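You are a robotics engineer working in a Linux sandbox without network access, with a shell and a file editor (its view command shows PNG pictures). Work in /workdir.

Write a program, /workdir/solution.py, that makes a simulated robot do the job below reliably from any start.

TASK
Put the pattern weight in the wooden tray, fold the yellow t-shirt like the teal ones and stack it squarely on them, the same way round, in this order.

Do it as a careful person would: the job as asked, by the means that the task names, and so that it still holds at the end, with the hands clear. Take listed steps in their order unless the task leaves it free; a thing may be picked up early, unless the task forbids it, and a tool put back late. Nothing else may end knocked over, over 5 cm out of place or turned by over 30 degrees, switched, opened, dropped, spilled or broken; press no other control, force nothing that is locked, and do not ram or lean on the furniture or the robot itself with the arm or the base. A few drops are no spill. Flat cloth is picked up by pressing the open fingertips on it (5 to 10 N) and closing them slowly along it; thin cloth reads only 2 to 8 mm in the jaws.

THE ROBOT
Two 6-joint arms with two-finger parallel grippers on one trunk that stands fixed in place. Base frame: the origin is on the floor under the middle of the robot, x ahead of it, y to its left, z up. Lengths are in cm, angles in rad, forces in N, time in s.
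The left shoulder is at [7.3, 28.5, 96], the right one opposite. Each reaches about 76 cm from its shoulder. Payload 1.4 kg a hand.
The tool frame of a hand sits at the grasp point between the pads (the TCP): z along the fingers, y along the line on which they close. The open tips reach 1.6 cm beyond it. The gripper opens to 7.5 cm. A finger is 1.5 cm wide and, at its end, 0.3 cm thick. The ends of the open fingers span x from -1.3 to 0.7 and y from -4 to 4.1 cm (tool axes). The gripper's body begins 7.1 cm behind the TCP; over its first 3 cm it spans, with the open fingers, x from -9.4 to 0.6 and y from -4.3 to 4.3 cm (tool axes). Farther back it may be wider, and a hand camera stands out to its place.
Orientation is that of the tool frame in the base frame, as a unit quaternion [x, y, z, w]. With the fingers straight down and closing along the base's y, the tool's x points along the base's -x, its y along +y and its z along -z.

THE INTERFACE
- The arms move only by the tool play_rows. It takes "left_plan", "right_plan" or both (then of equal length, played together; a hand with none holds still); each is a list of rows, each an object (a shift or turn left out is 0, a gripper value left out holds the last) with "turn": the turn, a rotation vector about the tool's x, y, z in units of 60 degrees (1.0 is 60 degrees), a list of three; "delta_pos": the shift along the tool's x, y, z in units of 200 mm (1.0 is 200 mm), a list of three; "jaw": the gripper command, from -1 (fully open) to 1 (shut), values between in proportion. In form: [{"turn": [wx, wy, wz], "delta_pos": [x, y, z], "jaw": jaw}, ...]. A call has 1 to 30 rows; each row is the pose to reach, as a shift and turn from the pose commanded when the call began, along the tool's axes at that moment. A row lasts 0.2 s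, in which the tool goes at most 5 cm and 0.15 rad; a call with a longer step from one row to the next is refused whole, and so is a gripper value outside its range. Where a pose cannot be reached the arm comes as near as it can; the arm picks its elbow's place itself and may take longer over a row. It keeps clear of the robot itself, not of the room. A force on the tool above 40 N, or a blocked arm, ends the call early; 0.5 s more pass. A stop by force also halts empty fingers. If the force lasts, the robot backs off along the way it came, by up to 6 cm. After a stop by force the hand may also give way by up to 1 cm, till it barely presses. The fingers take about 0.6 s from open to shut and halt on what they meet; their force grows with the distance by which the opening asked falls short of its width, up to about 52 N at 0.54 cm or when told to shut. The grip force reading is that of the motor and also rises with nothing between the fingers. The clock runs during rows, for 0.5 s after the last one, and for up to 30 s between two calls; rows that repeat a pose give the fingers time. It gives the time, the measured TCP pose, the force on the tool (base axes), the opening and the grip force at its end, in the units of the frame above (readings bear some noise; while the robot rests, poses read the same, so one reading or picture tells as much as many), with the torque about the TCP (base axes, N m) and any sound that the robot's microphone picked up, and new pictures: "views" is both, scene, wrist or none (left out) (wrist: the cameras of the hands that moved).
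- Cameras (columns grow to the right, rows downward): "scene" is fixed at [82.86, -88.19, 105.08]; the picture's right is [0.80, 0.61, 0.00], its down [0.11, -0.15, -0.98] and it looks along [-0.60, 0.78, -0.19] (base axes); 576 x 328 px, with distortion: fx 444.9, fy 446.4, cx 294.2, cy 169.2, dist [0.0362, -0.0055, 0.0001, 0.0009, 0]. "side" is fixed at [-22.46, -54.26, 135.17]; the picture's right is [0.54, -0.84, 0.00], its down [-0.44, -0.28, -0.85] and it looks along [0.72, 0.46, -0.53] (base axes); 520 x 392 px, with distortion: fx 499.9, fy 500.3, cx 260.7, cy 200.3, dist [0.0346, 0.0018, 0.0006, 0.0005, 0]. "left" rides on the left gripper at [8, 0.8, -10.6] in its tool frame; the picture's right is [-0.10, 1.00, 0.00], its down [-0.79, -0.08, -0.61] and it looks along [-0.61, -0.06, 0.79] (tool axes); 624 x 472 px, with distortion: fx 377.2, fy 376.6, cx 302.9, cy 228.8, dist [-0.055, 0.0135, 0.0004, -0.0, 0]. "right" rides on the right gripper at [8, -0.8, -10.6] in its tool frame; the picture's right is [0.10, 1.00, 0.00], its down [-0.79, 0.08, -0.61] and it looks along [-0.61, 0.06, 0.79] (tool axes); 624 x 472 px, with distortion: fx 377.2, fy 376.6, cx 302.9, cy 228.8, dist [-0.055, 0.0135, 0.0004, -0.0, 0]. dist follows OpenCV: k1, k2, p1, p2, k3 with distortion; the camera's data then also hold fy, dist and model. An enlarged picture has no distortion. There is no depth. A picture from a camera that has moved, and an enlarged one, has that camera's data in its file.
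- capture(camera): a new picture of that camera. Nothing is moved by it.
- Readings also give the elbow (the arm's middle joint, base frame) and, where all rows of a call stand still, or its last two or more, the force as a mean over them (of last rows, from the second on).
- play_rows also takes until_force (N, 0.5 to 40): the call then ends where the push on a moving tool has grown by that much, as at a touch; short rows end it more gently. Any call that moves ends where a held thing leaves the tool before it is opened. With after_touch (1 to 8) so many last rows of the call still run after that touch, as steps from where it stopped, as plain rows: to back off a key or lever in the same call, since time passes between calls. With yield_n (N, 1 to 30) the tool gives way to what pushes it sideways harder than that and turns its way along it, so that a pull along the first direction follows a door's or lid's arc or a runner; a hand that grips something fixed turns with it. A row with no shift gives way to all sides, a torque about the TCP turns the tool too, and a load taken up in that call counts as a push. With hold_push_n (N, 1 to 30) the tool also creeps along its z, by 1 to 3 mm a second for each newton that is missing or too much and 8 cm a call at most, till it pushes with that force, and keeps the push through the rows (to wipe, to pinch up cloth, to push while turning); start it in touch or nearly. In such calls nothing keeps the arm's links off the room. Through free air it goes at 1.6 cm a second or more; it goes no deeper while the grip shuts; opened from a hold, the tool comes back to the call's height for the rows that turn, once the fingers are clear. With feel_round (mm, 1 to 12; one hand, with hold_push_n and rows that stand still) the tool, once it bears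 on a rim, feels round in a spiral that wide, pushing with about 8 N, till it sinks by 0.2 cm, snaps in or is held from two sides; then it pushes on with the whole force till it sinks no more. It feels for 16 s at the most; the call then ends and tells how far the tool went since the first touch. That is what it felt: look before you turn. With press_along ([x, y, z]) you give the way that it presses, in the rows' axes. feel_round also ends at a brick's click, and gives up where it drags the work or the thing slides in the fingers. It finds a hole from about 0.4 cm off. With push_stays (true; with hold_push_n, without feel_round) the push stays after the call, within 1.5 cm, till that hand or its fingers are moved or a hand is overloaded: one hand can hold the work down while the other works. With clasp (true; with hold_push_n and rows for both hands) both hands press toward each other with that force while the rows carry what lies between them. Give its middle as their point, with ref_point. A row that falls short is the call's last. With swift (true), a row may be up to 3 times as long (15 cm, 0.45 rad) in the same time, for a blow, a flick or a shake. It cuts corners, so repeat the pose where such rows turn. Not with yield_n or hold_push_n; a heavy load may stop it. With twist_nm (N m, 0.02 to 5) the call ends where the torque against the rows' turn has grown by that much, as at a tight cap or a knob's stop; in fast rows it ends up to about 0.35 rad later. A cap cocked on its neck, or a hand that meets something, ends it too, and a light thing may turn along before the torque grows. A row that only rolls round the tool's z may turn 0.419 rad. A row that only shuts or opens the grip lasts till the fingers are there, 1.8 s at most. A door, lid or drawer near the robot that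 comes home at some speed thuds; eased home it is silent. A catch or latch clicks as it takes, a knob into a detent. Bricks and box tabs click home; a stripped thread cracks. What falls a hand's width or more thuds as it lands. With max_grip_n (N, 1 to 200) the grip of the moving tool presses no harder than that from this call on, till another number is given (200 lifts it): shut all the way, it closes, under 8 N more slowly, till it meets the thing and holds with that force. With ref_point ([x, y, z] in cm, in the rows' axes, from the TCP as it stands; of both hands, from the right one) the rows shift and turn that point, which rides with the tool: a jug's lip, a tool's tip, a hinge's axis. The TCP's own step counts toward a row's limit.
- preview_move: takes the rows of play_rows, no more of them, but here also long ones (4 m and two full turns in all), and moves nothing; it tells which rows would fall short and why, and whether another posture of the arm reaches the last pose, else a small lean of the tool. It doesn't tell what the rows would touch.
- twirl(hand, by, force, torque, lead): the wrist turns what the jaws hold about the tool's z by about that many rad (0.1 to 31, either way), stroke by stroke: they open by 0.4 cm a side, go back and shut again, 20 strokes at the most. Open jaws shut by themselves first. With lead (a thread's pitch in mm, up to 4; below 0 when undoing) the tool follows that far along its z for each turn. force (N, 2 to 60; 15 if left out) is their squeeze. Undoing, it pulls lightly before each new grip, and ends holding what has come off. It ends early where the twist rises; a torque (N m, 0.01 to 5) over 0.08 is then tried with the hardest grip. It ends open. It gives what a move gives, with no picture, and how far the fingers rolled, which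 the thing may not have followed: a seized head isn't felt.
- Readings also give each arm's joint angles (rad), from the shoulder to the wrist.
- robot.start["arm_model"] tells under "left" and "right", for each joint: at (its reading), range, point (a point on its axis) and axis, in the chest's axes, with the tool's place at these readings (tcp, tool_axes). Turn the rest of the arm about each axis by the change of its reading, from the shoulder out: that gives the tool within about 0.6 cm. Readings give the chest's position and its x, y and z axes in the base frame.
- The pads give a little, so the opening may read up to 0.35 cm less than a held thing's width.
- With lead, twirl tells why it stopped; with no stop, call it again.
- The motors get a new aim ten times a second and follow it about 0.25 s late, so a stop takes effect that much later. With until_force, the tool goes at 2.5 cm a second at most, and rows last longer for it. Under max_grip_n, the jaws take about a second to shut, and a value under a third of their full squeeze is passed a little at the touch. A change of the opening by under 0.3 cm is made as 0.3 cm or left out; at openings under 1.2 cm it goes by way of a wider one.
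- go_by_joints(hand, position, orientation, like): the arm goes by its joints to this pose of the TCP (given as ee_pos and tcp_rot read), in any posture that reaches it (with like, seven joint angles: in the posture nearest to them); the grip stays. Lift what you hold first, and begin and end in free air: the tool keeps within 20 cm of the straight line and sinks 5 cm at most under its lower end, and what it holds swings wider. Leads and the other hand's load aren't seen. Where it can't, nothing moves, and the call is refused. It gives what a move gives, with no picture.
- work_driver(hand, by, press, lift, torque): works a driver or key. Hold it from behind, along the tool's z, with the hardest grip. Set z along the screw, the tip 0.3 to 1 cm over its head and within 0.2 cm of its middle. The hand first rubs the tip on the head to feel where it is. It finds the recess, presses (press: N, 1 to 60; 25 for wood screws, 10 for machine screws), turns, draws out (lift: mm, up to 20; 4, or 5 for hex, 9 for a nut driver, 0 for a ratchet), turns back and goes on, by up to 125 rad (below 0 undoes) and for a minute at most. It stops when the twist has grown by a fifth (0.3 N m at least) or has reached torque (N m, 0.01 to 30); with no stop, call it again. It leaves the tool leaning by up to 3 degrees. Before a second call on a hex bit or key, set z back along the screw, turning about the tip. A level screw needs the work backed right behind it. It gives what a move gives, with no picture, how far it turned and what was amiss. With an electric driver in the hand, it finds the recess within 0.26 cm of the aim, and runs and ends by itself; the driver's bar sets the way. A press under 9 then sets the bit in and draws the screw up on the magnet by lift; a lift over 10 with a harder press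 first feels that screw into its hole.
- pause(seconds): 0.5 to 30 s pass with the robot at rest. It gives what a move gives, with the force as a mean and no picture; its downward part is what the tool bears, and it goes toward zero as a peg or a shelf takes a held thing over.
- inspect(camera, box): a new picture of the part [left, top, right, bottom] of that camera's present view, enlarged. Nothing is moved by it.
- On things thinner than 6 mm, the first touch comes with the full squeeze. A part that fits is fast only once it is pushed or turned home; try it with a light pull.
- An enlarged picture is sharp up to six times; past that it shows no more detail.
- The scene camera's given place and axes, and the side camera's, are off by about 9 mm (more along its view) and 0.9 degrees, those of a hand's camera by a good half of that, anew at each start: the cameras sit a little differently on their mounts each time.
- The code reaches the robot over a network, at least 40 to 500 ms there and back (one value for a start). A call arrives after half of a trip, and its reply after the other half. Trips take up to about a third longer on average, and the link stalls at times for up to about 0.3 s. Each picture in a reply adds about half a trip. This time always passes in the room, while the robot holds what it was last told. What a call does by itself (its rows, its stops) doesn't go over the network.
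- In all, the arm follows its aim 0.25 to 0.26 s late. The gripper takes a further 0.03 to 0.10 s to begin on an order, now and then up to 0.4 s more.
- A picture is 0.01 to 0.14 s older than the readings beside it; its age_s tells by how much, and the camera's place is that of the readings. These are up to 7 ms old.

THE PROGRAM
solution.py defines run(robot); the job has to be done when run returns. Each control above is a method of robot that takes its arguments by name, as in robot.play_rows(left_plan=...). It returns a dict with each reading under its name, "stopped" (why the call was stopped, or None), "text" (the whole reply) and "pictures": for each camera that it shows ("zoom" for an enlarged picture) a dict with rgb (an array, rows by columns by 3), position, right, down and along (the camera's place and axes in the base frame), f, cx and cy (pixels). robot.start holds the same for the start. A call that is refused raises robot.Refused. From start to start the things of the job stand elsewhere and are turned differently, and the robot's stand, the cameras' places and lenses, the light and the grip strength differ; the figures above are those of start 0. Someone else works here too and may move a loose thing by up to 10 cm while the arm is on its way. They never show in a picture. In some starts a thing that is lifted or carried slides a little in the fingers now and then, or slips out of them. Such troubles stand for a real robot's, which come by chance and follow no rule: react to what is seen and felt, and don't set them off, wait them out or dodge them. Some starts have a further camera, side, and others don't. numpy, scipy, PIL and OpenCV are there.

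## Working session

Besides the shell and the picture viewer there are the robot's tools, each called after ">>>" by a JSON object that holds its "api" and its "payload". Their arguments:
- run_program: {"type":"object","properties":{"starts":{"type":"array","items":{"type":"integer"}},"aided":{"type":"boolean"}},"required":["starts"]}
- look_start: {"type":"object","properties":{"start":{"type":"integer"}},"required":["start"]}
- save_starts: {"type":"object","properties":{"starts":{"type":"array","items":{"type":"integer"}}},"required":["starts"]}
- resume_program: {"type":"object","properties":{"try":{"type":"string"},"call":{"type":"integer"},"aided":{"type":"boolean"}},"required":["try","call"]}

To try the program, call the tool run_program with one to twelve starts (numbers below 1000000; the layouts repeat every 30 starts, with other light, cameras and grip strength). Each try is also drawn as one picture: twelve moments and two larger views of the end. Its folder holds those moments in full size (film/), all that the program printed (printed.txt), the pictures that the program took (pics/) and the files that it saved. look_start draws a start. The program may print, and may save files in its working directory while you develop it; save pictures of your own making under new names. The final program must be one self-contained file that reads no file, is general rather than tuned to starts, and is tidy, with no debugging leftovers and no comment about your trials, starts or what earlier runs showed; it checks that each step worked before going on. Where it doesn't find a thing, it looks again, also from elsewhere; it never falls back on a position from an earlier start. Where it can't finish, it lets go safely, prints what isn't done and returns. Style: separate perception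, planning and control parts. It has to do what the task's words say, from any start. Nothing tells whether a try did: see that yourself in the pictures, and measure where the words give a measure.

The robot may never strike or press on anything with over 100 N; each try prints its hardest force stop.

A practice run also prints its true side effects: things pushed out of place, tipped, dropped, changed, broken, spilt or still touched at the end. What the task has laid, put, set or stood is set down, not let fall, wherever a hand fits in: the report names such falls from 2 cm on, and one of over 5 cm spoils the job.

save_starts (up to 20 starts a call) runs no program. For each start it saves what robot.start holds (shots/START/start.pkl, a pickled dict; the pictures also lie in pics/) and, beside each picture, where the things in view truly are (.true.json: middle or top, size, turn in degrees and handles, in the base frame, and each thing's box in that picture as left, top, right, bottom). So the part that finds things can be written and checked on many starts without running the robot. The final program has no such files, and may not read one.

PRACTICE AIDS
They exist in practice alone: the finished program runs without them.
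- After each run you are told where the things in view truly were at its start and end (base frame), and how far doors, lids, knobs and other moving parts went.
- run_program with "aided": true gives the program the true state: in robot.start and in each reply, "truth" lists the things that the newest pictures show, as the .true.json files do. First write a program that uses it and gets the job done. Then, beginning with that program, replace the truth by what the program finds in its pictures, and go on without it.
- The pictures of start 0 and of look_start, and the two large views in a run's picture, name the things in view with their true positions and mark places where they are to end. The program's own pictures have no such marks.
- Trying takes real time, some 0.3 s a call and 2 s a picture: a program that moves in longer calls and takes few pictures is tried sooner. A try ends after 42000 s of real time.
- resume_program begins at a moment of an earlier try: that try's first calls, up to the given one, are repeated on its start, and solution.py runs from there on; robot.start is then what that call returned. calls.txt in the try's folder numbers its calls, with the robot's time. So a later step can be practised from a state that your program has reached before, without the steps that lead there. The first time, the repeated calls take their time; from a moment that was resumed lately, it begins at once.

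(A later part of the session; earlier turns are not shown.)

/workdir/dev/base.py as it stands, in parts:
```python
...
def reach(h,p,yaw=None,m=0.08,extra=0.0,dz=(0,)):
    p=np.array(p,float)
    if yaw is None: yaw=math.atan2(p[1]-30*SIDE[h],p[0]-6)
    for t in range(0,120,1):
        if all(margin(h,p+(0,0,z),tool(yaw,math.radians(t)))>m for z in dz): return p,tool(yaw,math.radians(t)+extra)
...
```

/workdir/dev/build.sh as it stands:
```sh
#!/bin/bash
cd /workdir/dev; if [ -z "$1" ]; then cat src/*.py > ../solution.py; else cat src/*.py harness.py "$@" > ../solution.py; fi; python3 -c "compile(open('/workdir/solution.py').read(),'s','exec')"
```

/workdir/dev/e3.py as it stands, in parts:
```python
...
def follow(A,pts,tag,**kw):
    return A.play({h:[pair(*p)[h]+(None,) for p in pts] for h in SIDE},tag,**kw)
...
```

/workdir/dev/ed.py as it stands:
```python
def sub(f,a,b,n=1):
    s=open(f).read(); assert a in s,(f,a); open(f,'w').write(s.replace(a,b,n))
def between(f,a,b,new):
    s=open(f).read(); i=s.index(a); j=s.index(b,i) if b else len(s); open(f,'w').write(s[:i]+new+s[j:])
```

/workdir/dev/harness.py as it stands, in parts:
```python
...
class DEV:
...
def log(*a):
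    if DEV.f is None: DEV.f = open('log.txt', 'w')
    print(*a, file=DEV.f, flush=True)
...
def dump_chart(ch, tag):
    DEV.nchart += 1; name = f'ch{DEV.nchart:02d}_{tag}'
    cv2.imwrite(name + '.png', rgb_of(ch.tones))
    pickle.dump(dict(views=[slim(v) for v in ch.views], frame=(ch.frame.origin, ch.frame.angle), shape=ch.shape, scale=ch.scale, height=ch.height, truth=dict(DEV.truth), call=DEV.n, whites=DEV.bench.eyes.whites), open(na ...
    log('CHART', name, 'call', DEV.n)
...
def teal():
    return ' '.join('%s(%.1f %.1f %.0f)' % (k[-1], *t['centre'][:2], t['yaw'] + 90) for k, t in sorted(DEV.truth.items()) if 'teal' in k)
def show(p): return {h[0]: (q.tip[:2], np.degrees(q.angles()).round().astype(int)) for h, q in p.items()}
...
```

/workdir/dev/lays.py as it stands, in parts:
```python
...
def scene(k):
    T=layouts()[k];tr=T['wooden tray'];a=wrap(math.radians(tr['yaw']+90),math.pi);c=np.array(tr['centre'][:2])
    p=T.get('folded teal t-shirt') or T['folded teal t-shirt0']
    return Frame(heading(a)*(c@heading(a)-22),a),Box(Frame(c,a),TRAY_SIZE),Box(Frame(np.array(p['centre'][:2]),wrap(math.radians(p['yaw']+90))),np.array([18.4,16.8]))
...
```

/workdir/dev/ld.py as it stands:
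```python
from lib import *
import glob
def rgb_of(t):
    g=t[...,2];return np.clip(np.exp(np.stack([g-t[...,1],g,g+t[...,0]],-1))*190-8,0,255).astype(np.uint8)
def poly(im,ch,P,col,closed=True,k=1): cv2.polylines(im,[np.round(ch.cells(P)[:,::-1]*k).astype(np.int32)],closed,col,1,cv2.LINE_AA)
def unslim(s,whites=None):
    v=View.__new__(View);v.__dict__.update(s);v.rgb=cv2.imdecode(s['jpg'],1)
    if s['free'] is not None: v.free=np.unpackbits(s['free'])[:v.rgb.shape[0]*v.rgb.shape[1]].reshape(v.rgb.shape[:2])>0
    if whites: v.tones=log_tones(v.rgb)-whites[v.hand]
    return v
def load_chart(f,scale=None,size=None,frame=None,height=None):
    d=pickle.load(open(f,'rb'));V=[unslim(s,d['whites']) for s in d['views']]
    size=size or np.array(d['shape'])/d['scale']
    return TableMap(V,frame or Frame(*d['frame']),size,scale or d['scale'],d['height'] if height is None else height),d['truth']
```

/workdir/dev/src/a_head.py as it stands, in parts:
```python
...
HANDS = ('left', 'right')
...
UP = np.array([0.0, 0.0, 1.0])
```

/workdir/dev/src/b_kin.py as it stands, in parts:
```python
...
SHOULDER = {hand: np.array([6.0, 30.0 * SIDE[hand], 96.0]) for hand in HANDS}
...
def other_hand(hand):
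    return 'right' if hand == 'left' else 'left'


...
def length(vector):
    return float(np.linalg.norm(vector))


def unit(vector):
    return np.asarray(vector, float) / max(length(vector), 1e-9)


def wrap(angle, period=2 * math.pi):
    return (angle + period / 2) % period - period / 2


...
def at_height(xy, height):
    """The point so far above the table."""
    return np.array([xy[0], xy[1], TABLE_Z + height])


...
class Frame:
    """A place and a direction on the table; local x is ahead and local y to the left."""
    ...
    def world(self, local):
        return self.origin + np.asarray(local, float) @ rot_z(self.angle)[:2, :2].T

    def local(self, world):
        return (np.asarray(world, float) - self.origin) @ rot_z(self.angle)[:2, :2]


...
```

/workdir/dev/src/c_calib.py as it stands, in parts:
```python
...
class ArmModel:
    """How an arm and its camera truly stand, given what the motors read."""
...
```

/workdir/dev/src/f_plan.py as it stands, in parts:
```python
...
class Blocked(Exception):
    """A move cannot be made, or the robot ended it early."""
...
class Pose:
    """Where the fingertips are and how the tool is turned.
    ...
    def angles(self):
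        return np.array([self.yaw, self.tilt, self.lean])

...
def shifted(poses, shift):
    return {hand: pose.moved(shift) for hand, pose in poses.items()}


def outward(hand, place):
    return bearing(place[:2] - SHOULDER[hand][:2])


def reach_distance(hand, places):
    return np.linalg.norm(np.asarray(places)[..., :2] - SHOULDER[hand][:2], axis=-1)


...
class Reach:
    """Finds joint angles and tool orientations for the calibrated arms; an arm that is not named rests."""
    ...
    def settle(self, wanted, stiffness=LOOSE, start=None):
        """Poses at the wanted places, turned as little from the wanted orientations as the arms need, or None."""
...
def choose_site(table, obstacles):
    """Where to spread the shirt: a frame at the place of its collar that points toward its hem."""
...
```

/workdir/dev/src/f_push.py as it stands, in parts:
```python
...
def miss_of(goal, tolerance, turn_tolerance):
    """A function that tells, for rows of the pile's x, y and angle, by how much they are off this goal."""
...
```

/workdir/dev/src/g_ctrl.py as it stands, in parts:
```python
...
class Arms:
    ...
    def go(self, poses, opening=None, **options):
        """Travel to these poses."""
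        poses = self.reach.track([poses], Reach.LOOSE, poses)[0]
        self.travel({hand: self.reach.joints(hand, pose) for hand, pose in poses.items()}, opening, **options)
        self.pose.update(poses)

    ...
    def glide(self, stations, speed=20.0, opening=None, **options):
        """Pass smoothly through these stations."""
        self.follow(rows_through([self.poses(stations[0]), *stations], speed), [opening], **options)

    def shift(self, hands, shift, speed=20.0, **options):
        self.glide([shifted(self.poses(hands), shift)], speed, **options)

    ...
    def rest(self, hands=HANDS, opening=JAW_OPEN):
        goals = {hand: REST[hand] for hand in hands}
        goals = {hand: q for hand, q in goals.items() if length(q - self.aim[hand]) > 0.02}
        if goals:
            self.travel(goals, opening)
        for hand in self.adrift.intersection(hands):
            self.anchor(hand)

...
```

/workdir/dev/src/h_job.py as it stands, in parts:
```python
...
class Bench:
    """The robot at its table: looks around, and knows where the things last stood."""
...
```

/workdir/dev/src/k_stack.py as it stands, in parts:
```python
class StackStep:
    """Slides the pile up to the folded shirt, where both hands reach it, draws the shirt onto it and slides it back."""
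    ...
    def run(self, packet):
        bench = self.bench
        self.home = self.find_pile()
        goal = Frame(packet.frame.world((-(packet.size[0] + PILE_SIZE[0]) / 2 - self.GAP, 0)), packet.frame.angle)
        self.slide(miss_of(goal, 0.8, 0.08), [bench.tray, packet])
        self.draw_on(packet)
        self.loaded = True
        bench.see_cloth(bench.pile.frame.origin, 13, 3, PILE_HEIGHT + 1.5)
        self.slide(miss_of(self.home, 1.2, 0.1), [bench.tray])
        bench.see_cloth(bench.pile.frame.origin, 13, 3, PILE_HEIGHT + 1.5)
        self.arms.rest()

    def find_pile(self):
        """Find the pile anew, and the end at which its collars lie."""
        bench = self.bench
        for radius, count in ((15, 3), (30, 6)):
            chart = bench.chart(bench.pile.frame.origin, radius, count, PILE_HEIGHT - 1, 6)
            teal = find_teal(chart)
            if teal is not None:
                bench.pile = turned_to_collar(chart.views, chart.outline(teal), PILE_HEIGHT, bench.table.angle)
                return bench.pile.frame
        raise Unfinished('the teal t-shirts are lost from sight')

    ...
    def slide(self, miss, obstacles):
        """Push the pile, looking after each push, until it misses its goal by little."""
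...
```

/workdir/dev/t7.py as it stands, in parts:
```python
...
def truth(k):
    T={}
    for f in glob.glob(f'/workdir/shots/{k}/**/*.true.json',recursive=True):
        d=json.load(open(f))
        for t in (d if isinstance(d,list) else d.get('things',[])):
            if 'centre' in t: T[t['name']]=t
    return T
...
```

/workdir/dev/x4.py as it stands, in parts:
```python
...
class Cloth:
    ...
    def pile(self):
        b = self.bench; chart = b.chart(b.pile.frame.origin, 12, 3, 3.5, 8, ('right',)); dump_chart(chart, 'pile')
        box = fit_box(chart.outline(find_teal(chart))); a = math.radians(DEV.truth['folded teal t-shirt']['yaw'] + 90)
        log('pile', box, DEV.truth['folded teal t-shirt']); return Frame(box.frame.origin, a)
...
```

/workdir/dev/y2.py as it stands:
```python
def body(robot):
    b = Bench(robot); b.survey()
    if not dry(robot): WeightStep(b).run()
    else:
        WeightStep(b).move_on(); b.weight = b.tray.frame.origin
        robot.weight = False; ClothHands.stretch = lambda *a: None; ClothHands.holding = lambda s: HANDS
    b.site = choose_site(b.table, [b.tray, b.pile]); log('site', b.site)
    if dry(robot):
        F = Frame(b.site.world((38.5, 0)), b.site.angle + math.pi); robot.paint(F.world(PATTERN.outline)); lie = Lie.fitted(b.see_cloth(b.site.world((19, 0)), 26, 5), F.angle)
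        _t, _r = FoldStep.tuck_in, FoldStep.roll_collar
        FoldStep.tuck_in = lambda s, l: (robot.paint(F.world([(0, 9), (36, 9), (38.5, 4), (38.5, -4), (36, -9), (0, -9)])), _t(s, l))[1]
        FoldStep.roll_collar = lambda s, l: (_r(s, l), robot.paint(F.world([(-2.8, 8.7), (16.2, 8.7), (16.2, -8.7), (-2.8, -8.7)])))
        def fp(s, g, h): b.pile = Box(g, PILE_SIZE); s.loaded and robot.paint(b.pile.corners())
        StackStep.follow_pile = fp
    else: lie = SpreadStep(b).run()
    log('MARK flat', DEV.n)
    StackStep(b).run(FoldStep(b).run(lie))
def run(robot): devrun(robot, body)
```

```bash
cd /workdir/dev; cp -r src src_v4; cat >> src/f_push.py <<'EOF'


class Dragger:
    """Plans how a hand slides the pile with its open fingertips pressed on top, ahead of the pile's middle."""
    LEAD, TILT, SPACING, GIVE = 4.0, 0.3, 1.6, 1.0

    def __init__(self, reach):
        self.reach = reach

    def plan(self, start, goal, height):
        """The poses that drag the pile toward a goal as far as the better hand reaches, and where it lies then."""
        way, turn = goal.origin - start.origin, wrap(goal.angle - start.angle)
        beyond = Frame(goal.origin + self.GIVE * unit(way), start.angle + turn)
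        steps = max(math.ceil((length(way) + self.GIVE) / self.SPACING), math.ceil(abs(turn) / 0.08), 3)
        frames = [between(start, beyond, share) for share in np.linspace(0, 1, steps + 1)]
        options = []
        for hand in HANDS:
            ahead, nearest = unit(goal.local(goal.origin + way)), unit(start.local(SHOULDER[hand][:2]))
            for flaw, spot in enumerate((self.LEAD * ahead, 1.6 * self.LEAD * nearest)):
                track, askew = self.track(hand, frames, spot, height)
                options.append((8 * askew + 3 * flaw - len(track), track))
        track = min(options, key=lambda option: option[0])[1]
        if len(track) < 3:
            raise Blocked('the pile is out of reach')
        return track, frames[len(track) - 1]

    def track(self, hand, frames, spot, height):
        """The poses that follow a spot of the pile while the hand can, and how much they fail to turn with it."""
        distances = np.array([reach_distance(hand, frame.world(spot)) for frame in frames])
        turn = np.average([outward(hand, frame.world(spot)) - frame.angle for frame in frames], weights=np.exp(distances / 12))
        track, askew = [], 0.0
        for frame in frames:
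            wanted = Pose(at_height(frame.world(spot), height), frame.angle + turn, self.TILT)
            poses = self.reach.settle({hand: wanted}, Reach.FIRM, track[-1] if track else None)
            if poses is None:
                break
            track.append(poses)
            askew = max(askew, abs(poses[hand].yaw - wanted.yaw) + abs(poses[hand].lean))
        return track, askew + 0.002 * distances.max()
EOF
python3 - <<'EOF'
from ed import *
f='src/k_stack.py'
sub(f,"""        self.slide(miss_of(goal, 0.8, 0.08), [bench.tray, packet])
""","""        self.drag(Frame(goal.world((-0.5, -20.5)), goal.angle), 3.0, 0.3)
        self.drag(goal, 0.8, 0.08)
""")
sub(f,"""        self.slide(miss_of(self.home, 1.2, 0.1), [bench.tray])
""","""        self.put_back()
""")
sub(f,"""    def find_pile(self):""","""    def put_back(self):
        self.drag(self.home, 1.5, 0.15)

    def drag(self, goal, tolerance, turn_tolerance):
        \"\"\"Drag the pile, looking after each stroke, until it is near enough to its goal; tells whether it is.\"\"\"
        bench, arms = self.bench, self.arms
        for _ in range(5):
            frame = bench.pile.frame
            if np.abs(goal.local(frame.origin)).max() < tolerance and abs(wrap(goal.angle - frame.angle)) < turn_tolerance:
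                return True
            rows, outcome = Dragger(self.reach).plan(frame, goal, 3.2 if self.loaded else 2.0)
            hands = list(rows[0])
            arms.rest([other_hand(hands[0])])
            arms.go(shifted(rows[0], 10 * UP), 6.5, settle=1)
            arms.glide(rows[:1], 10, settle=1)
            arms.follow(rows[1:], settle=1)
            arms.shift(hands, 3 * UP, 5)
            arms.shift(hands, 7 * UP)
            self.follow_pile(outcome, hands)
        return False

    def find_pile(self):""")
EOF
cat >> harness.py <<'EOF'
_dplan = Dragger.plan
def dplan(self, start, goal, h):
    r = _dplan(self, start, goal, h); log('DRAG', start.origin, round(math.degrees(start.angle)), '->', goal.origin, round(math.degrees(goal.angle)), 'can', r[1].origin, show(r[0][0]), show(r[0][-1])); return r
Dragger.plan = dplan
def yellow():
    t = DEV.truth.get('yellow t-shirt'); return t and 'Y(%.1f %.1f %.1f) %s' % (*t['centre'], t.get('size'))
_fp = StackStep.follow_pile
def follow_pile(self, *a):
    _fp(self, *a); p = self.bench.pile; dump_chart(DEV.chart, 'pile'); log('PILE', p.frame.origin, round(math.degrees(p.frame.angle)), p.size, teal(), yellow())
StackStep.follow_pile = follow_pile
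_chart = Bench.chart
def chart(self, *a, **k): DEV.chart = _chart(self, *a, **k); return DEV.chart
Bench.chart = chart
EOF
cat > t20.py <<'EOF'
from lays import *
R=Reach({h:ArmModel(h) for h in HANDS});D=Dragger(R)
def drag(F,G):
    s=''
    for i in range(4):
        if length(F.origin-G.origin)<1.5: break
        try: rows,F2=D.plan(F,G,2.0)
        except Blocked: s+='X';break
        h=list(rows[0])[0];s+=' %s%d[%d %d %d>%d %d %d]'%(h[0],length(F2.origin-F.origin),*[math.degrees(v) for r in (rows[0],rows[-1]) for v in r[h].angles()-(outward(h,r[h].tip),0,0)]);F=F2
    return F,s
for k in range(30):
    t,tr,p=scene(k);s=choose_site(t,[tr,p]);goal=Frame(s.world((11,0)),s.angle);t0=time.time()
    F,a=drag(p.frame,Frame(goal.world((-0.5,-20.5)),goal.angle));F,b=drag(F,goal);F,c=drag(F,p.frame);print(k,a,'|',b,'|',c,'%.1fs'%(time.time()-t0),flush=True)
EOF
./build.sh; python3 t20.py; df -h /workdir | tail -1
```

```text
0  r30[-4 20 0>3 17 0] |  r20[16 17 0>-14 17 0] |  r51[-17 17 0>2 32 0] 0.3s
1  r33[0 18 0>-7 17 0] |  r20[17 17 0>-13 17 0] |  r53[-28 17 0>6 33 0] 0.2s
2  r19[18 17 0>-21 17 0] |  r20[17 17 0>-13 17 0] |  r40[-42 17 0>28 17 0] 0.1s
3  r22[26 17 0>-32 17 0] |  r20[17 17 0>-13 17 0] |  r43[-55 17 0>32 17 0] 0.2s
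4  l15[7 44 0>-9 20 0] |  r21[11 17 0>-11 17 0] |  l28[-13 17 0>3 51 0]X 0.3s
5  r30[25 17 0>-42 17 0] |  r20[14 17 0>-9 17 0] |  r51[-58 17 0>31 18 0] 0.1s
6  r22[-4 17 0>2 17 0] |  r20[14 17 0>-7 17 0] |  r41[-9 17 0>7 17 0] 0.1s
7  r29[45 17 0>-49 17 0] |  r20[15 17 0>-7 17 0] |  r51[-63 17 0>57 17 0] 0.2s
8  r24[-2 17 0>1 17 0] |  r20[16 17 0>-17 17 0] |  r46[-19 17 0>3 28 0] 0.2s
9  r30[25 17 0>-35 17 0] |  r20[17 17 0>-13 17 0] |  r51[-60 17 0>29 17 0] 0.2s
10  r25[31 17 0>-34 17 0] |  r20[15 17 0>-7 17 0] |  r47[-46 17 0>47 17 0] 0.3s
11  r23[10 17 0>-20 17 0] |  r20[16 17 0>-9 17 0] |  r43[-33 17 0>22 17 0] 0.1s
12  r18[19 17 0>-30 17 0] |  r20[17 17 0>-13 17 0] |  r38[-50 17 0>26 17 0] 0.1s
13  r19[18 17 0>-29 17 0] |  r20[16 17 0>-10 17 0] |  r38[-45 17 0>26 17 0] 0.2s
14  r24[24 17 0>-39 17 0] |  r20[16 17 0>-9 17 0] |  r43[-54 17 0>34 17 0] 0.1s
15  r30[28 17 0>-48 17 0] |  r20[16 17 0>-9 17 0] |  r51[-65 17 0>35 17 0] 0.1s
16  r32[28 17 0>-52 17 0] |  r20[14 17 0>-7 17 0] |  r52[-65 17 0>36 17 0] 0.1s
17  r32[52 -2 0>-75 -2 0] |  r20[3 -1 0>-1 17 0] |  r47[-62 17 0>66 -2 0] 0.4s
18  r33[-3 28 0>0 17 0] |  r20[16 17 0>-14 17 0] |  r54[-20 17 0>2 42 0] 0.2s
19  r29[14 17 0>-30 17 0] |  r20[16 17 0>-9 17 0] |  r49[-45 17 0>24 17 0] 0.1s
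20  r26[6 17 0>-10 17 0] |  r20[17 17 0>-13 17 0] |  r47[-29 17 0>16 17 0] 0.1s
21  r31[13 17 0>-28 13 0] |  r20[15 17 0>-7 17 0] |  r51[-38 17 0>24 17 0] 0.2s
22  r28[24 17 0>-41 17 0] |  r20[17 17 0>-13 17 0] |  r49[-65 17 0>27 17 0] 0.1s
23  r20[2 45 0>-4 17 0] |  r21[12 17 0>-11 17 0] |  l32[1 17 0>0 38 0] 0.3s
24  r28[25 17 0>-42 17 0] |  r20[16 17 0>-9 17 0] |  r49[-58 17 0>34 17 0] 0.1s
25  r35[9 17 0>-29 17 0] |  r20[16 17 0>-9 17 0] |  r54[-44 17 0>16 25 0] 0.1s
26  r33[15 17 0>-37 17 0] |  r20[16 17 0>-9 17 0] |  r52[-52 17 0>22 19 0] 0.1s
27  r19[-3 17 0>2 17 0] |  r20[13 17 0>-7 17 0] |  r36[-9 17 0>7 17 0] 0.1s
28  r24[12 17 0>-19 17 0] |  r20[16 17 0>-14 17 0] |  r45[-40 17 0>18 17 0] 0.2s
29  r27[20 17 0>-32 17 0] |  r20[17 17 0>-11 17 0] |  r48[-51 17 0>28 17 0] 0.2s
/dev/vda        252G  3.5G   78G   5% /
```

```bash
cd /workdir/dev; python3 - <<'EOF'
from ed import *
sub('src/f_push.py',"options.append((8 * askew + 3 * flaw - len(track), track))","options.append((8 * askew + 1.5 * flaw - len(track), track))")
EOF
./build.sh y2.py; cd /workdir/dev; timeout 500 python3 fake.py 6 2>&1 | tail -5; ls tmp | head -20
```

```text
real 15
6 312.9999999999999
ls: cannot access 'tmp': No such file or directory
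```

>>> {"api": "run_program", "payload": {"starts": [0,1,6,7,10,11,14,16,19,21,25,26], "aided": true}}

```text
start 0: the program ran to its end; ended at 570 s after 193 calls; force stops 0; side effects: ct pile was pushed out of place; picture: runs/028_start0/film.png
truly, at the start (base frame, cm): pattern weight middle [53.4, -35.1, 75.8], turned -31.0 degrees; wooden tray top [50.0, 12.5, 74.5], turned 90.0 degrees; yellow t-shirt middle [52.6, -12.9, 76.4], its own corners (two of the hem, then the upper outer ends) [[51.4, -10.4, 74.2], [48.3, -5.1, 74.3], [50.5, -4.7, 74.4], [57.0, -18.6, 74.1]], the middle of its top edge [56.0, -1.4, 74.2], 26% lying open; wooden tray middle [50.0, 12.5, 75.1], turned -90.0 degrees; folded teal t-shirt middle [55.7, -61.7, 77.0], turned -116.0 degrees; folded teal t-shirt middle [55.9, -61.5, 75.0], turned -119.0 degrees
truly, at the end (base frame, cm): pattern weight middle [49.3, 12.8, 76.3], turned 40.0 degrees; wooden tray top [50.0, 12.5, 74.5], turned 90.0 degrees; yellow t-shirt middle [43.0, -20.6, 78.6], its own corners (two of the hem, then the upper outer ends) [[52.2, -8.8, 77.5], [50.5, -27.1, 75.4], [45.3, -22.4, 78.6], [43.3, -19.0, 79.2]], the middle of its top edge [51.9, -24.0, 77.4], 30% lying open; wooden tray middle [50.0, 12.5, 75.1], turned -90.0 degrees

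  File "solution.py", line 2045, in follow_pile
    bench.pile = square_up(chart.outline(found[0]), guess.angle)
                                         ~~~~~^^^
IndexError: list index out of range

real 2629

start 1: the program ran to its end; ended at 887 s after 343 calls; force stops 0; side effects: ct pile was pushed out of place; ct pile was pushed out of place; picture: runs/028_start1/film.png
truly, at the start (base frame, cm): pattern weight middle [47.6, -24.8, 75.8], turned -86.0 degrees; wooden tray top [45.0, 17.5, 74.5], turned 90.0 degrees; yellow t-shirt middle [48.0, -8.1, 76.4], its own corners (two of the hem, then the upper outer ends) [[45.7, -6.5, 74.2], [40.4, -3.3, 74.3], [42.2, -1.9, 74.4], [54.6, -10.9, 74.1]], the middle of its top edge [45.3, 3.6, 74.2], 27% lying open; wooden tray middle [45.0, 17.5, 75.1], turned -90.0 degrees
truly, at the end (base frame, cm): pattern weight middle [44.4, 18.2, 76.3], turned -17.0 degrees; wooden tray top [45.0, 17.5, 74.5], turned 90.0 degrees; yellow t-shirt middle [34.4, -22.6, 77.3], its own corners (two of the hem, then the upper outer ends) [[44.3, -16.9, 74.7], [41.9, -21.7, 77.3], [34.0, -24.3, 77.4], [29.6, -17.9, 77.1]], the middle of its top edge [42.6, -21.4, 77.9], 25% lying open; folded teal t-shirt middle [36.4, -28.1, 75.0], turned -95.0 degrees; wooden tray middle [45.0, 17.5, 75.1], turned -90.0 degrees; folded teal t-shirt middle [50.9, -45.9, 75.0], turned -100.0 degrees
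real 3263

start 6: the program ran to its end; ended at 580 s after 218 calls; force stops 0; side effects: ct pile was pushed out of place; picture: runs/028_start6/film.png
truly, at the start (base frame, cm): pattern weight middle [48.9, -9.1, 75.8], turned -154.0 degrees; wooden tray top [50.0, 32.5, 74.5], turned 90.0 degrees; yellow t-shirt middle [55.1, 7.0, 76.4], its own corners (two of the hem, then the upper outer ends) [[53.2, 9.0, 74.2], [48.6, 13.2, 74.3], [50.7, 14.2, 74.4], [61.0, 2.8, 74.1]], the middle of its top edge [54.9, 18.9, 74.2], 26% lying open; folded teal t-shirt middle [51.3, -36.9, 77.0], turned -126.0 degrees; folded teal t-shirt middle [51.4, -36.5, 75.0], turned -129.0 degrees; wooden tray middle [50.0, 32.5, 75.1], turned -90.0 degrees
truly, at the end (base frame, cm): pattern weight middle [49.1, 32.3, 76.3], turned -108.0 degrees; wooden tray top [50.0, 32.5, 74.5], turned 90.0 degrees; yellow t-shirt middle [39.8, -5.2, 78.4], its own corners (two of the hem, then the upper outer ends) [[51.0, -3.3, 78.0], [46.0, -12.6, 74.6], [34.4, -7.1, 79.5], [42.4, -1.3, 78.7]], the middle of its top edge [46.6, -11.9, 76.4], 25% lying open; wooden tray middle [50.0, 32.5, 75.1], turned -90.0 degrees; folded teal t-shirt middle [39.1, 1.4, 77.0], turned -101.0 degrees

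  File "solution.py", line 2045, in follow_pile
    bench.pile = square_up(chart.outline(found[0]), guess.angle)
                                         ~~~~~^^^
IndexError: list index out of range

real 2984

start 7: the program ran to its end; ended at 515 s after 211 calls; force stops 0; side effects: ct pile was pushed out of place; picture: runs/028_start7/film.png
truly, at the start (base frame, cm): pattern weight middle [27.9, -25.6, 75.8], turned -132.0 degrees; wooden tray top [35.0, 27.5, 74.5], turned 90.0 degrees; yellow t-shirt middle [35.6, -0.3, 76.4], its own corners (two of the hem, then the upper outer ends) [[33.2, 1.1, 74.2], [27.7, 3.8, 74.3], [29.3, 5.3, 74.4], [42.5, -2.6, 74.1]], the middle of its top edge [32.0, 11.1, 74.2], 26% lying open; wooden tray middle [35.0, 27.5, 75.1], turned -90.0 degrees; folded teal t-shirt middle [37.3, -49.0, 77.0], turned -53.0 degrees; folded teal t-shirt middle [37.2, -48.8, 75.0], turned -56.0 degrees
truly, at the end (base frame, cm): pattern weight middle [34.2, 27.3, 76.3], turned -48.0 degrees; wooden tray top [35.0, 27.5, 74.5], turned 90.0 degrees; yellow t-shirt middle [35.2, -9.5, 78.0], its own corners (two of the hem, then the upper outer ends) [[40.6, 6.8, 79.2], [43.0, -10.5, 74.2], [35.5, -15.9, 74.9], [30.4, -2.8, 79.5]], the middle of its top edge [42.9, -9.4, 78.8], 30% lying open; wooden tray middle [35.0, 27.5, 75.1], turned -90.0 degrees; folded teal t-shirt middle [34.5, -1.5, 77.0], turned -89.0 degrees; folded teal t-shirt middle [35.3, -1.1, 75.0], turned -92.0 degrees

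  File "solution.py", line 2045, in follow_pile
    bench.pile = square_up(chart.outline(found[0]), guess.angle)
                                         ~~~~~^^^
IndexError: list index out of range

real 2385

start 10: the program ran to its end; ended at 738 s after 288 calls; force stops 0; side effects: ct pile was pushed out of place; picture: runs/028_start10/film.png
truly, at the start (base frame, cm): pattern weight middle [37.5, -26.8, 75.8], turned -6.0 degrees; wooden tray top [35.0, 27.5, 74.5], turned 90.0 degrees; yellow t-shirt middle [40.2, -7.5, 76.4], its own corners (two of the hem, then the upper outer ends) [[39.0, -5.0, 74.2], [36.1, 0.4, 74.3], [38.3, 0.8, 74.4], [44.4, -13.3, 74.1]], the middle of its top edge [43.8, 3.9, 74.2], 26% lying open; wooden tray middle [35.0, 27.5, 75.1], turned -90.0 degrees; folded teal t-shirt middle [37.8, -44.9, 77.0], turned -73.0 degrees; folded teal t-shirt middle [38.1, -43.8, 75.0], turned -76.0 degrees
truly, at the end (base frame, cm): pattern weight middle [34.5, 27.5, 76.3], turned 77.0 degrees; wooden tray top [35.0, 27.5, 74.5], turned 90.0 degrees; yellow t-shirt middle [36.2, -7.3, 78.0], its own corners (two of the hem, then the upper outer ends) [[41.3, -2.9, 78.7], [45.5, -6.3, 74.5], [36.6, -12.6, 76.6], [37.6, -3.3, 78.6]], the middle of its top edge [45.3, -9.5, 78.1], 28% lying open; wooden tray middle [35.0, 27.5, 75.1], turned -90.0 degrees; folded teal t-shirt middle [35.7, 1.4, 77.0], turned -102.0 degrees; folded teal t-shirt middle [36.5, 1.5, 75.0], turned -104.0 degrees

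  File "solution.py", line 2045, in follow_pile
    bench.pile = square_up(chart.outline(found[0]), guess.angle)
                                         ~~~~~^^^
IndexError: list index out of range

real 3239

start 11: the program ran to its end; ended at 566 s after 227 calls; force stops 0; side effects: none; picture: runs/028_start11/film.png
truly, at the start (base frame, cm): pattern weight middle [48.1, -22.6, 75.8], turned -79.0 degrees; wooden tray top [50.0, 22.5, 74.5], turned 90.0 degrees; yellow t-shirt middle [46.4, -7.7, 76.4], its own corners (two of the hem, then the upper outer ends) [[45.1, -5.2, 74.2], [41.8, 0.0, 74.3], [44.1, 0.5, 74.4], [51.0, -13.2, 74.1]], the middle of its top edge [49.4, 3.9, 74.2], 26% lying open; wooden tray middle [50.0, 22.5, 75.1], turned -90.0 degrees; folded teal t-shirt middle [49.6, -43.9, 77.0], turned -91.0 degrees; folded teal t-shirt middle [50.2, -43.4, 75.0], turned -94.0 degrees
truly, at the end (base frame, cm): pattern weight middle [49.8, 22.7, 76.3], turned -8.0 degrees; wooden tray top [50.0, 22.5, 74.5], turned 90.0 degrees; yellow t-shirt middle [49.2, -44.4, 79.5], its own corners (two of the hem, then the upper outer ends) [[55.2, -46.7, 79.5], [54.4, -51.2, 79.1], [50.3, -46.0, 78.8], [49.4, -39.8, 79.6]], the middle of its top edge [58.0, -44.4, 79.1], 28% lying open; folded teal t-shirt middle [50.1, -43.5, 77.0], turned -89.0 degrees; wooden tray middle [50.0, 22.5, 75.1], turned -90.0 degrees; folded teal t-shirt middle [50.8, -43.0, 75.0], turned -92.0 degrees
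real 2843

start 14: the program ran to its end; ended at 442 s after 185 calls; force stops 1, the hardest at 40 N; side effects: ct pile was pushed out of place; ct pile is still touched; picture: runs/028_start14/film.png
truly, at the start (base frame, cm): pattern weight middle [52.7, -23.7, 75.8], turned 32.0 degrees; wooden tray top [50.0, 22.5, 74.5], turned 90.0 degrees; yellow t-shirt middle [49.8, -4.9, 76.4], its own corners (two of the hem, then the upper outer ends) [[48.6, -2.4, 74.2], [45.3, 2.9, 74.3], [47.5, 3.3, 74.4], [54.4, -10.4, 74.1]], the middle of its top edge [52.9, 6.7, 74.2], 26% lying open; wooden tray middle [50.0, 22.5, 75.1], turned -90.0 degrees; folded teal t-shirt middle [49.0, -45.0, 77.0], turned -61.0 degrees; folded teal t-shirt middle [49.1, -44.3, 75.0], turned -63.0 degrees
truly, at the end (base frame, cm): pattern weight middle [49.7, 22.5, 76.3], turned 104.0 degrees; wooden tray top [50.0, 22.5, 74.5], turned 90.0 degrees; yellow t-shirt middle [58.8, -5.2, 75.6], its own corners (two of the hem, then the upper outer ends) [[65.1, -4.6, 76.0], [66.7, -8.5, 75.1], [61.0, -4.0, 74.6], [57.0, -1.7, 75.6]], the middle of its top edge [68.4, -4.8, 74.2], 26% lying open; folded teal t-shirt middle [37.0, -25.1, 76.9], turned -105.0 degrees; folded teal t-shirt middle [37.5, -24.8, 75.0], turned -107.0 degrees; wooden tray middle [50.0, 22.5, 75.1], turned -90.0 degrees
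 is out of reach')
<run_path>.Blocked: stopped in row 8 (right hand): the force on the tool passed its limit at 40 N (the readings are from after the stop); the commanded pose is now the measured one

real 2093

start 16: the program ran to its end; ended at 714 s after 279 calls; force stops 1, the hardest at 40 N; side effects: ct pile was pushed out of place; picture: runs/028_start16/film.png
truly, at the start (base frame, cm): pattern weight middle [35.1, -23.3, 75.8], turned -11.0 degrees; wooden tray top [50.0, 27.5, 74.5], turned 90.0 degrees; yellow t-shirt middle [46.1, -3.0, 76.4], its own corners (two of the hem, then the upper outer ends) [[44.3, -0.9, 74.2], [39.9, 3.4, 74.3], [41.9, 4.3, 74.4], [51.9, -7.3, 74.1]], the middle of its top edge [46.2, 9.0, 74.2], 26% lying open; wooden tray middle [50.0, 27.5, 75.1], turned -90.0 degrees
truly, at the end (base frame, cm): pattern weight middle [49.6, 27.7, 76.3], turned 58.0 degrees; wooden tray top [50.0, 27.3, 74.5], turned 90.0 degrees; yellow t-shirt middle [41.4, -7.4, 78.0], its own corners (two of the hem, then the upper outer ends) [[50.8, 2.0, 76.2], [47.2, -9.0, 74.4], [43.3, -8.4, 78.3], [38.5, -2.2, 79.5]], the middle of its top edge [49.1, -10.3, 76.3], 26% lying open; wooden tray middle [50.0, 27.3, 75.1], turned -90.0 degrees; folded teal t-shirt middle [36.7, 1.0, 77.0], turned -103.0 degrees; folded teal t-shirt middle [39.0, 1.2, 75.0], turned -104.0 degrees

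  File "solution.py", line 2045, in follow_pile
    bench.pile = square_up(chart.outline(found[0]), guess.angle)
                                         ~~~~~^^^
IndexError: list index out of range

real 3103

start 19: the program ran to its end; ended at 748 s after 298 calls; force stops 0; side effects: ct pile was pushed out of place; picture: runs/028_start19/film.png
truly, at the start (base frame, cm): pattern weight middle [58.0, -25.7, 75.8], turned 80.0 degrees; wooden tray top [40.0, 22.5, 74.5], turned 90.0 degrees; yellow t-shirt middle [45.9, -5.0, 76.4], its own corners (two of the hem, then the upper outer ends) [[44.5, -2.6, 74.2], [41.1, 2.6, 74.3], [43.4, 3.1, 74.4], [50.5, -10.5, 74.1]], the middle of its top edge [48.6, 6.7, 74.2], 26% lying open; wooden tray middle [40.0, 22.5, 75.1], turned -90.0 degrees; folded teal t-shirt middle [49.5, -50.2, 77.0], turned -85.0 degrees; folded teal t-shirt middle [50.0, -49.5, 75.0], turned -88.0 degrees
truly, at the end (base frame, cm): pattern weight middle [39.3, 23.1, 76.3], turned 160.0 degrees; wooden tray top [40.0, 22.5, 74.5], turned 90.0 degrees; yellow t-shirt middle [39.4, -16.2, 78.1], its own corners (two of the hem, then the upper outer ends) [[48.8, -13.8, 78.0], [48.5, -19.9, 74.2], [38.2, -20.8, 74.1], [35.9, -10.0, 79.5]], the middle of its top edge [48.0, -20.0, 76.7], 24% lying open; wooden tray middle [40.0, 22.5, 75.1], turned -90.0 degrees

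  File "solution.py", line 2045, in follow_pile
    bench.pile = square_up(chart.outline(found[0]), guess.angle)
                                         ~~~~~^^^
IndexError: list index out of range

real 3327

start 21: the program ran to its end; ended at 865 s after 322 calls; force stops 0; side effects: ct pile was pushed out of place; picture: runs/028_start21/film.png
truly, at the start (base frame, cm): pattern weight middle [31.0, -17.0, 75.8], turned 32.0 degrees; wooden tray top [45.0, 27.5, 74.5], turned 90.0 degrees; yellow t-shirt middle [48.7, 0.9, 76.4], its own corners (two of the hem, then the upper outer ends) [[47.1, 3.1, 74.2], [43.0, 7.8, 74.3], [45.2, 8.6, 74.4], [54.1, -3.9, 74.1]], the middle of its top edge [49.9, 12.8, 74.2], 26% lying open; wooden tray middle [45.0, 27.5, 75.1], turned -90.0 degrees; folded teal t-shirt middle [47.7, -47.8, 77.0], turned -97.0 degrees
truly, at the end (base frame, cm): pattern weight middle [44.1, 28.2, 76.3], turned 91.0 degrees; wooden tray top [45.0, 27.5, 74.5], turned 90.0 degrees; yellow t-shirt middle [37.9, -6.0, 77.7], its own corners (two of the hem, then the upper outer ends) [[45.8, 8.4, 76.9], [44.3, -8.5, 75.0], [36.7, -10.2, 76.9], [38.5, -5.3, 78.6]], the middle of its top edge [46.2, -11.8, 74.7], 33% lying open; wooden tray middle [45.0, 27.5, 75.1], turned -90.0 degrees; folded teal t-shirt middle [34.7, 1.7, 77.0], turned -94.0 degrees; folded teal t-shirt middle [37.1, 1.7, 75.0], turned -95.0 degrees

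  File "solution.py", line 2045, in follow_pile
    bench.pile = square_up(chart.outline(found[0]), guess.angle)
                                         ~~~~~^^^
IndexError: list index out of range

real 3508

start 25: the program ran to its end; ended at 682 s after 265 calls; force stops 0; side effects: ct pile was pushed out of place; picture: runs/028_start25/film.png
truly, at the start (base frame, cm): pattern weight middle [36.4, -32.6, 75.8], turned -33.0 degrees; wooden tray top [45.0, 22.5, 74.5], turned 90.0 degrees; yellow t-shirt middle [53.9, -4.4, 76.4], its own corners (two of the hem, then the upper outer ends) [[52.1, -2.3, 74.2], [47.7, 1.9, 74.3], [49.7, 2.9, 74.4], [59.7, -8.7, 74.1]], the middle of its top edge [54.0, 7.6, 74.2], 26% lying open; wooden tray middle [45.0, 22.5, 75.1], turned -90.0 degrees
truly, at the end (base frame, cm): pattern weight middle [44.2, 22.3, 76.3], turned 47.0 degrees; wooden tray top [45.0, 22.5, 74.5], turned 90.0 degrees; yellow t-shirt middle [43.1, -16.0, 78.5], its own corners (two of the hem, then the upper outer ends) [[52.1, -11.8, 74.6], [45.9, -20.4, 74.1], [44.1, -22.5, 77.2], [42.7, -8.6, 79.8]], the middle of its top edge [50.1, -18.8, 75.3], 26% lying open; wooden tray middle [45.0, 22.5, 75.1], turned -90.0 degrees

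  File "solution.py", line 2045, in follow_pile
    bench.pile = square_up(chart.outline(found[0]), guess.angle)
                                         ~~~~~^^^
IndexError: list index out of range

real 2869

start 26: the program ran to its end; ended at 498 s after 199 calls; force stops 0; side effects: ct pile was pushed out of place; ct pile was pushed out of place; ct tee is still touched; picture: runs/028_start26/film.png
truly, at the start (base frame, cm): pattern weight middle [37.7, -26.0, 75.8], turned -145.0 degrees; wooden tray top [50.0, 22.5, 74.5], turned 90.0 degrees; yellow t-shirt middle [51.4, -0.3, 76.4], its own corners (two of the hem, then the upper outer ends) [[50.1, 2.2, 74.2], [46.8, 7.4, 74.3], [49.0, 7.9, 74.4], [56.1, -5.8, 74.1]], the middle of its top edge [54.3, 11.4, 74.2], 26% lying open; wooden tray middle [50.0, 22.5, 75.1], turned -90.0 degrees; folded teal t-shirt middle [54.3, -52.5, 77.0], turned -78.0 degrees; folded teal t-shirt middle [54.7, -51.6, 75.0], turned -80.0 degrees
truly, at the end (base frame, cm): pattern weight middle [49.3, 22.7, 76.3], turned -74.0 degrees; wooden tray top [50.0, 22.5, 74.5], turned 90.0 degrees; yellow t-shirt middle [60.2, -0.6, 75.7], its own corners (two of the hem, then the upper outer ends) [[70.5, -3.0, 75.4], [62.9, -7.2, 75.1], [55.9, -1.8, 76.3], [62.8, 0.4, 76.0]], the middle of its top edge [65.7, -7.3, 75.7], 24% lying open; folded teal t-shirt middle [41.1, -7.9, 75.0], turned -99.0 degrees; folded teal t-shirt middle [37.0, -1.9, 77.0], turned -92.0 degrees; wooden tray middle [50.0, 22.5, 75.1], turned -90.0 degrees
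                        ~~~~~~^^^^^^^^^^^^^^^^^^^^^^
  File "solution.py", line 1583, in pinch
    raise Blocked('a hand has not caught the cloth')
<run_path>.Blocked: a hand has not caught the cloth

real 2565
```

```bash
cd /workdir/runs; for s in 0 1 6 7 10 11 14 16 19 21 25 26; do echo == $s; grep -E "^(LIE|PROFILE|PACKET|BLOCKED)" 028_start$s/log.txt | cut -c1-170 | sed 's/array//g'; done; cat ../dev/mt.py
```

```text
== 0
LIE True [68.8 -9.6] 191 108 1.0 cr 0.007 nk 0.002 [([28.6, 21.7]), ([28.1, 21.4])]
PROFILE -1.6 36.2 2:6.4/7.6 6:6.8/8.3 12:8.3/8.9 18:8.6/8.7 22:8.6/8.8 26:8.6/8.9 30:8.4/8.7 33:7.6/8.3 35:7.0/7.4
PACKET [ 61.9 -10.5] 12 [18.3 18.4] PILE [ 41.4 -15.2] 11 [18.7 16.8] t(41.6 -15.7 11) 0(42.1 -14.9 8)
== 1
LIE False [65.6 -3.5] 192 63 0.98 cr 0.146 nk 0.004 [([28.2, 19.8]), ([29. , 15.7])]
LIE False [65.6 -4.8] 188 70 1.0 cr 0.121 nk 0.004 [([25.6, 17.3]), ([28.8, 16.8])]
LIE True [65.2 -5.5] 188 87 1.0 cr 0.012 nk 0.004 [([24.7, 18.5]), ([27.5, 19. ])]
PROFILE -1.6 36.3 2:5.2/4.4 6:5.5/5.4 12:6.7/6.9 18:7.6/7.3 22:7.8/7.5 26:7.8/8.2 30:7.8/8.1 33:7.8/7.7 35:7.7/6.0
PACKET [58.6 -7.1] 7 [17.6 15.2] PILE [ 36.5 -22.8] 1 [18.7  9.2] t(40.1 -32.6 -5) 0(36.4 -28.1 -5)
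== 6
LIE False [64.4  0.4] 182 81 1.0 cr 0.048 nk 0.003 [([26.4, 18.8]), ([28.4, 18.8])]
LIE True [64.8 -0.3] 179 82 1.0 cr 0.004 nk 0.005 [([24.2, 16.1]), ([25.8, 18.7])]
PROFILE -0.2 37.7 2:7.3/4.5 6:6.9/6.4 12:6.9/8.1 18:7.3/8.2 22:7.3/9.4 26:7.6/9.2 30:7.7/9.4 33:7.7/9.3 35:7.4/9.0
PACKET [58.  -0.9] -6 [18.4 18.1] PILE [37.7  1.6] -11 [18.7 17. ] t(39.6 1.5 -11) 0(40.1 1.8 -14)
== 7
LIE True [61.6 -0.2] 181 93 1.0 cr 0.011 nk 0.009 [([27.1, 20.2]), ([27.9, 20.8])]
PROFILE 0.0 37.1 2:7.1/5.4 6:7.2/6.0 12:7.8/6.0 18:8.0/6.0 22:8.1/6.9 26:8.2/7.3 30:8.5/7.7 33:8.0/6.1 35:7.2/5.3
PACKET [53.5 -0.1] 2 [17.1 17.1] PILE [34.3 -0.7] 1 [18.9 16.9] t(34.9 -1.4 1) 0(35.5 -1.0 -1)
== 10
LIE False [62.7 -0.3] 179 70 1.0 cr 0.162 nk 0.013 [([27.3, 16. ]), ([27.2, 19.1])]
LIE False [63.1 -0.3] 181 89 1.0 cr 0.063 nk 0.003 [([28.5, 15.6]), ([26.1, 19.6])]
LIE False [63.5  0.2] 181 87 1.0 cr 0.045 nk 0.004 [([23.6, 16.7]), ([28.4, 18.4])]
LIE True [63.5 -0.4] 179 84 1.0 cr 0.003 nk 0.003 [([23.9, 16.9]), ([27.1, 18.4])]
PROFILE -1.3 36.4 2:6.3/8.6 6:7.3/9.6 12:7.8/8.4 18:7.6/8.4 22:7.4/8.8 26:7.3/9.0 30:7.0/9.2 33:6.8/8.8 35:6.5/8.4
PACKET [56.3 -1.2] -9 [18.3 18.1] PILE [36.5  1.9] -13 [18.9 17. ] t(36.1 1.5 -12) 0(36.6 1.7 -15)
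== 11
LIE False [64.8 -6.1] 182 63 1.0 cr 0.046 nk 0.003 [([27.6, 15.2]), ([29. , 21.4])]
LIE True [64.6 -5.6] 178 83 1.0 cr 0.001 nk 0.006 [([25.5, 19.6]), ([24.4, 16.2])]
PROFILE -1.0 36.3 2:7.1/5.4 6:7.6/6.1 12:8.7/7.2 18:9.1/7.3 22:8.6/7.3 26:8.7/7.2 30:9.5/7.0 33:9.6/6.5 35:8.2/5.4
PACKET [57.4 -4.4] 6 [18.6 17.3] PILE [36.4 -6.7] 8 [18.8 16.8] t(38.2 -7.1 9) 0(38.8 -6.3 6)
== 14
LIE False [66.3 -2.3] 186 104 1.0 cr 0.024 nk 0.003 [([28.5, 20.5]), ([29. , 20.6])]
LIE True [65.7 -5.2] 178 88 1.0 cr 0.002 nk 0.003 [([25.5, 19.1]), ([25.5, 18.6])]
PROFILE -0.5 37.3 2:7.2/5.3 6:7.7/5.7 12:8.5/6.3 18:8.8/6.5 22:8.5/6.8 26:8.7/7.7 30:9.0/8.3 33:8.8/8.4 35:8.7/8.3
BLOCKED stopped in row 8 (right hand): the force on the tool passed its limit at 40 N (the readings are from after the stop); the commanded pose is now the measured one g
== 16
BLOCKED stopped in row 1 (right hand): the force on the tool passed its limit at 40 N (the readings are from after the stop); the commanded pose is now the measured one l
LIE False [68.1 -1.4] 176 85 1.0 cr 0.043 nk 0.005 [([28.9, 21.4]), ([29. , 17.5])]
LIE False [68.4 -1.3] 181 87 1.0 cr 0.072 nk 0.004 [([28.1, 16.3]), ([28.4, 21.4])]
LIE True [68.2 -0.5] 180 91 1.0 cr 0.019 nk 0.007 [([26.8, 20.4]), ([28.8, 19.1])]
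PROFILE -2.5 36.4 2:7.4/6.6 6:7.1/7.6 12:7.6/7.1 18:8.2/7.2 22:8.5/7.1 26:8.7/7.4 30:8.6/7.6 33:8.1/7.2 35:7.5/6.7
PACKET [60.5 -0.1] 0 [17.2 17.6] PILE [39.1  0.6] -12 [18.7 17. ] t(38.6 0.9 -11) 0(39.0 1.2 -14)
== 19
LIE False [64.2  1.2] 202 53 0.95 cr 0.059 nk 0.004 [([29. , 12.4]), ([29. , 18.8])]
LIE False [64.6 -0.6] 188 51 0.99 cr 0.063 nk 0.010 [([27.2, 17.2]), ([28.4, 15.6])]
LIE False [63.1 -0.4] 191 79 1.0 cr 0.050 nk 0.004 [([26. , 16.6]), ([25.3, 17.1])]
LIE True [63.7 -1.2] 190 72 1.0 cr 0.000 nk 0.005 [([27.2, 16.2]), ([28.5, 15.9])]
PROFILE -0.3 37.2 2:6.1/5.2 6:6.4/6.2 12:7.2/7.5 18:7.5/7.9 22:7.8/7.8 26:7.9/7.9 30:8.2/8.2 33:8.2/8.1 35:7.5/8.0
PACKET [56.1 -2.3] 12 [18.2 16.6] PILE [35.8 -6.9] 15 [18.7 16.8] t(36.3 -7.4 15) 0(36.8 -6.5 12)
== 21
LIE False [61.1 -1.1] 179 60 0.99 cr 0.158 nk 0.004 [([27.2, 16.3]), ([26.7, 16.5])]
LIE False [62.1  0.6] 181 85 1.0 cr 0.054 nk 0.005 [([24.3, 17.5]), ([28.9, 17.5])]
LIE False [62.2  0.1] 182 74 1.0 cr 0.056 nk 0.006 [([23.9, 17.4]), ([29. , 18.6])]
LIE False [61.9  0.1] 180 79 1.0 cr 0.084 nk 0.006 [([25.6, 18.6]), ([28.8, 16. ])]
LIE True [61.6 -0.1] 180 98 1.0 cr 0.009 nk 0.007 [([22.5, 17.3]), ([28.7, 20.9])]
PROFILE -1.6 36.9 2:8.5/5.1 6:8.4/6.4 12:8.3/6.2 18:8.3/6.8 22:8.0/7.5 26:7.9/7.6 30:7.6/7.9 33:7.3/7.9 35:7.1/7.7
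PACKET [54.6  0.7] -2 [16.6 22.5] PILE [35.5  1.3] -5 [18.8 16.9] t(36.6 1.3 -3) 0(37.2 1.7 -6)
== 25
BLOCKED stopped in row 6 (right hand): the held thing left the tool; the commanded pose is now the measured one carry/follow/binit
LIE False [63.8 -6.7] 181 54 0.94 cr 0.121 nk 0.006 [([28.5, 12.7]), ([26.3, 18.4])]
LIE True [63.8 -2.5] 180 88 1.0 cr 0.000 nk 0.006 [([23.7, 18.2]), ([23.2, 18.2])]
PROFILE -0.7 36.7 2:6.5/9.5 6:7.3/9.4 12:7.6/8.1 18:7.7/8.2 22:7.5/8.5 26:7.4/8.7 30:7.4/8.9 33:7.0/8.6 35:6.7/6.8
PACKET [56.4 -3.6] 7 [16.9 19.1] PILE [36.8 -5.7] -4 [18.7 16.9] t(37.7 -6.2 -4) 0(38.2 -6.0 -6)
== 26
LIE False [67.  -4.6] 181 68 0.96 cr 0.195 nk 0.007 [([29. , 20.7]), ([28.9, 20.8])]
LIE True [66.6 -4.3] 180 81 1.0 cr 0.010 nk 0.006 [([23.3, 17.4]), ([27.7, 17.3])]
PROFILE -2.0 36.7 2:6.0/5.2 6:7.0/6.5 12:7.0/6.7 18:8.2/7.0 22:8.2/7.0 26:8.7/7.3 30:8.7/7.3 33:8.8/7.5 35:6.3/7.3
PACKET [59.4 -3.8] 1 [19.  16.3] PILE [38.8 -4.3] 0 [22.4 22.5] t(37.2 -1.9 0) 0(41.5 -7.8 -7)
BLOCKED a hand has not caught the cloth pinch/pinch/binit
# python3 mt.py RUN regex cols width [starts]: charts with true landmarks (hem red/blue, upper magenta/cyan, neck green)
from ld import *
import re
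run,pat,cols,w=sys.argv[1],sys.argv[2],int(sys.argv[3]),int(sys.argv[4]);ks=sys.argv[5:];ims=[];lab=[]
for d in ([f'../runs/{run}_start{k}' for k in ks] or sorted(glob.glob(f'../runs/{run}_start*'),key=lambda s:int(s.split('start')[1]))):
    for f in sorted(glob.glob(d+'/ch*.pkl')):
        n=os.path.basename(f)[:-4]
        if not re.search(pat,n): continue
        D=pickle.load(open(f,'rb'));im=cv2.imread(f[:-4]+'.png');ch=TableMap.__new__(TableMap);ch.frame,ch.shape,ch.scale=Frame(*D['frame']),D['shape'],D['scale']
        k=w/im.shape[0]*1.16;im=cv2.resize(im,None,fx=k,fy=k,interpolation=cv2.INTER_CUBIC);t=D['truth'].get('yellow t-shirt',{});s=''
        if 'own_corners' in t:
            for p,c in zip(t['own_corners']+[t['neck']],((0,0,255),(255,0,0),(255,0,255),(255,255,0),(0,200,0))): cv2.circle(im,np.round(ch.cells(p[:2])[::-1]*k).astype(int).tolist(),5,c,2,cv2.LINE_AA)
            s=' %.2f'%t['lies_open']
        for P in sum([json.load(open(g)) for g in glob.glob(d+'/mk'+n[2:4]+'_*')],[]): cv2.drawMarker(im,np.round(ch.cells(P)[::-1]*k).astype(int).tolist(),(0,0,0),cv2.MARKER_TILTED_CROSS,9,2)
        c=(im.shape[0]-w)//2;ims.append(im[c:c+w,c:c+w]);lab.append(d.split('start')[1]+' '+n[2:]+s)
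cv2.imwrite('/workdir/tmp/m.png',mont(ims,cols,w,w,lab));print(len(ims))
```

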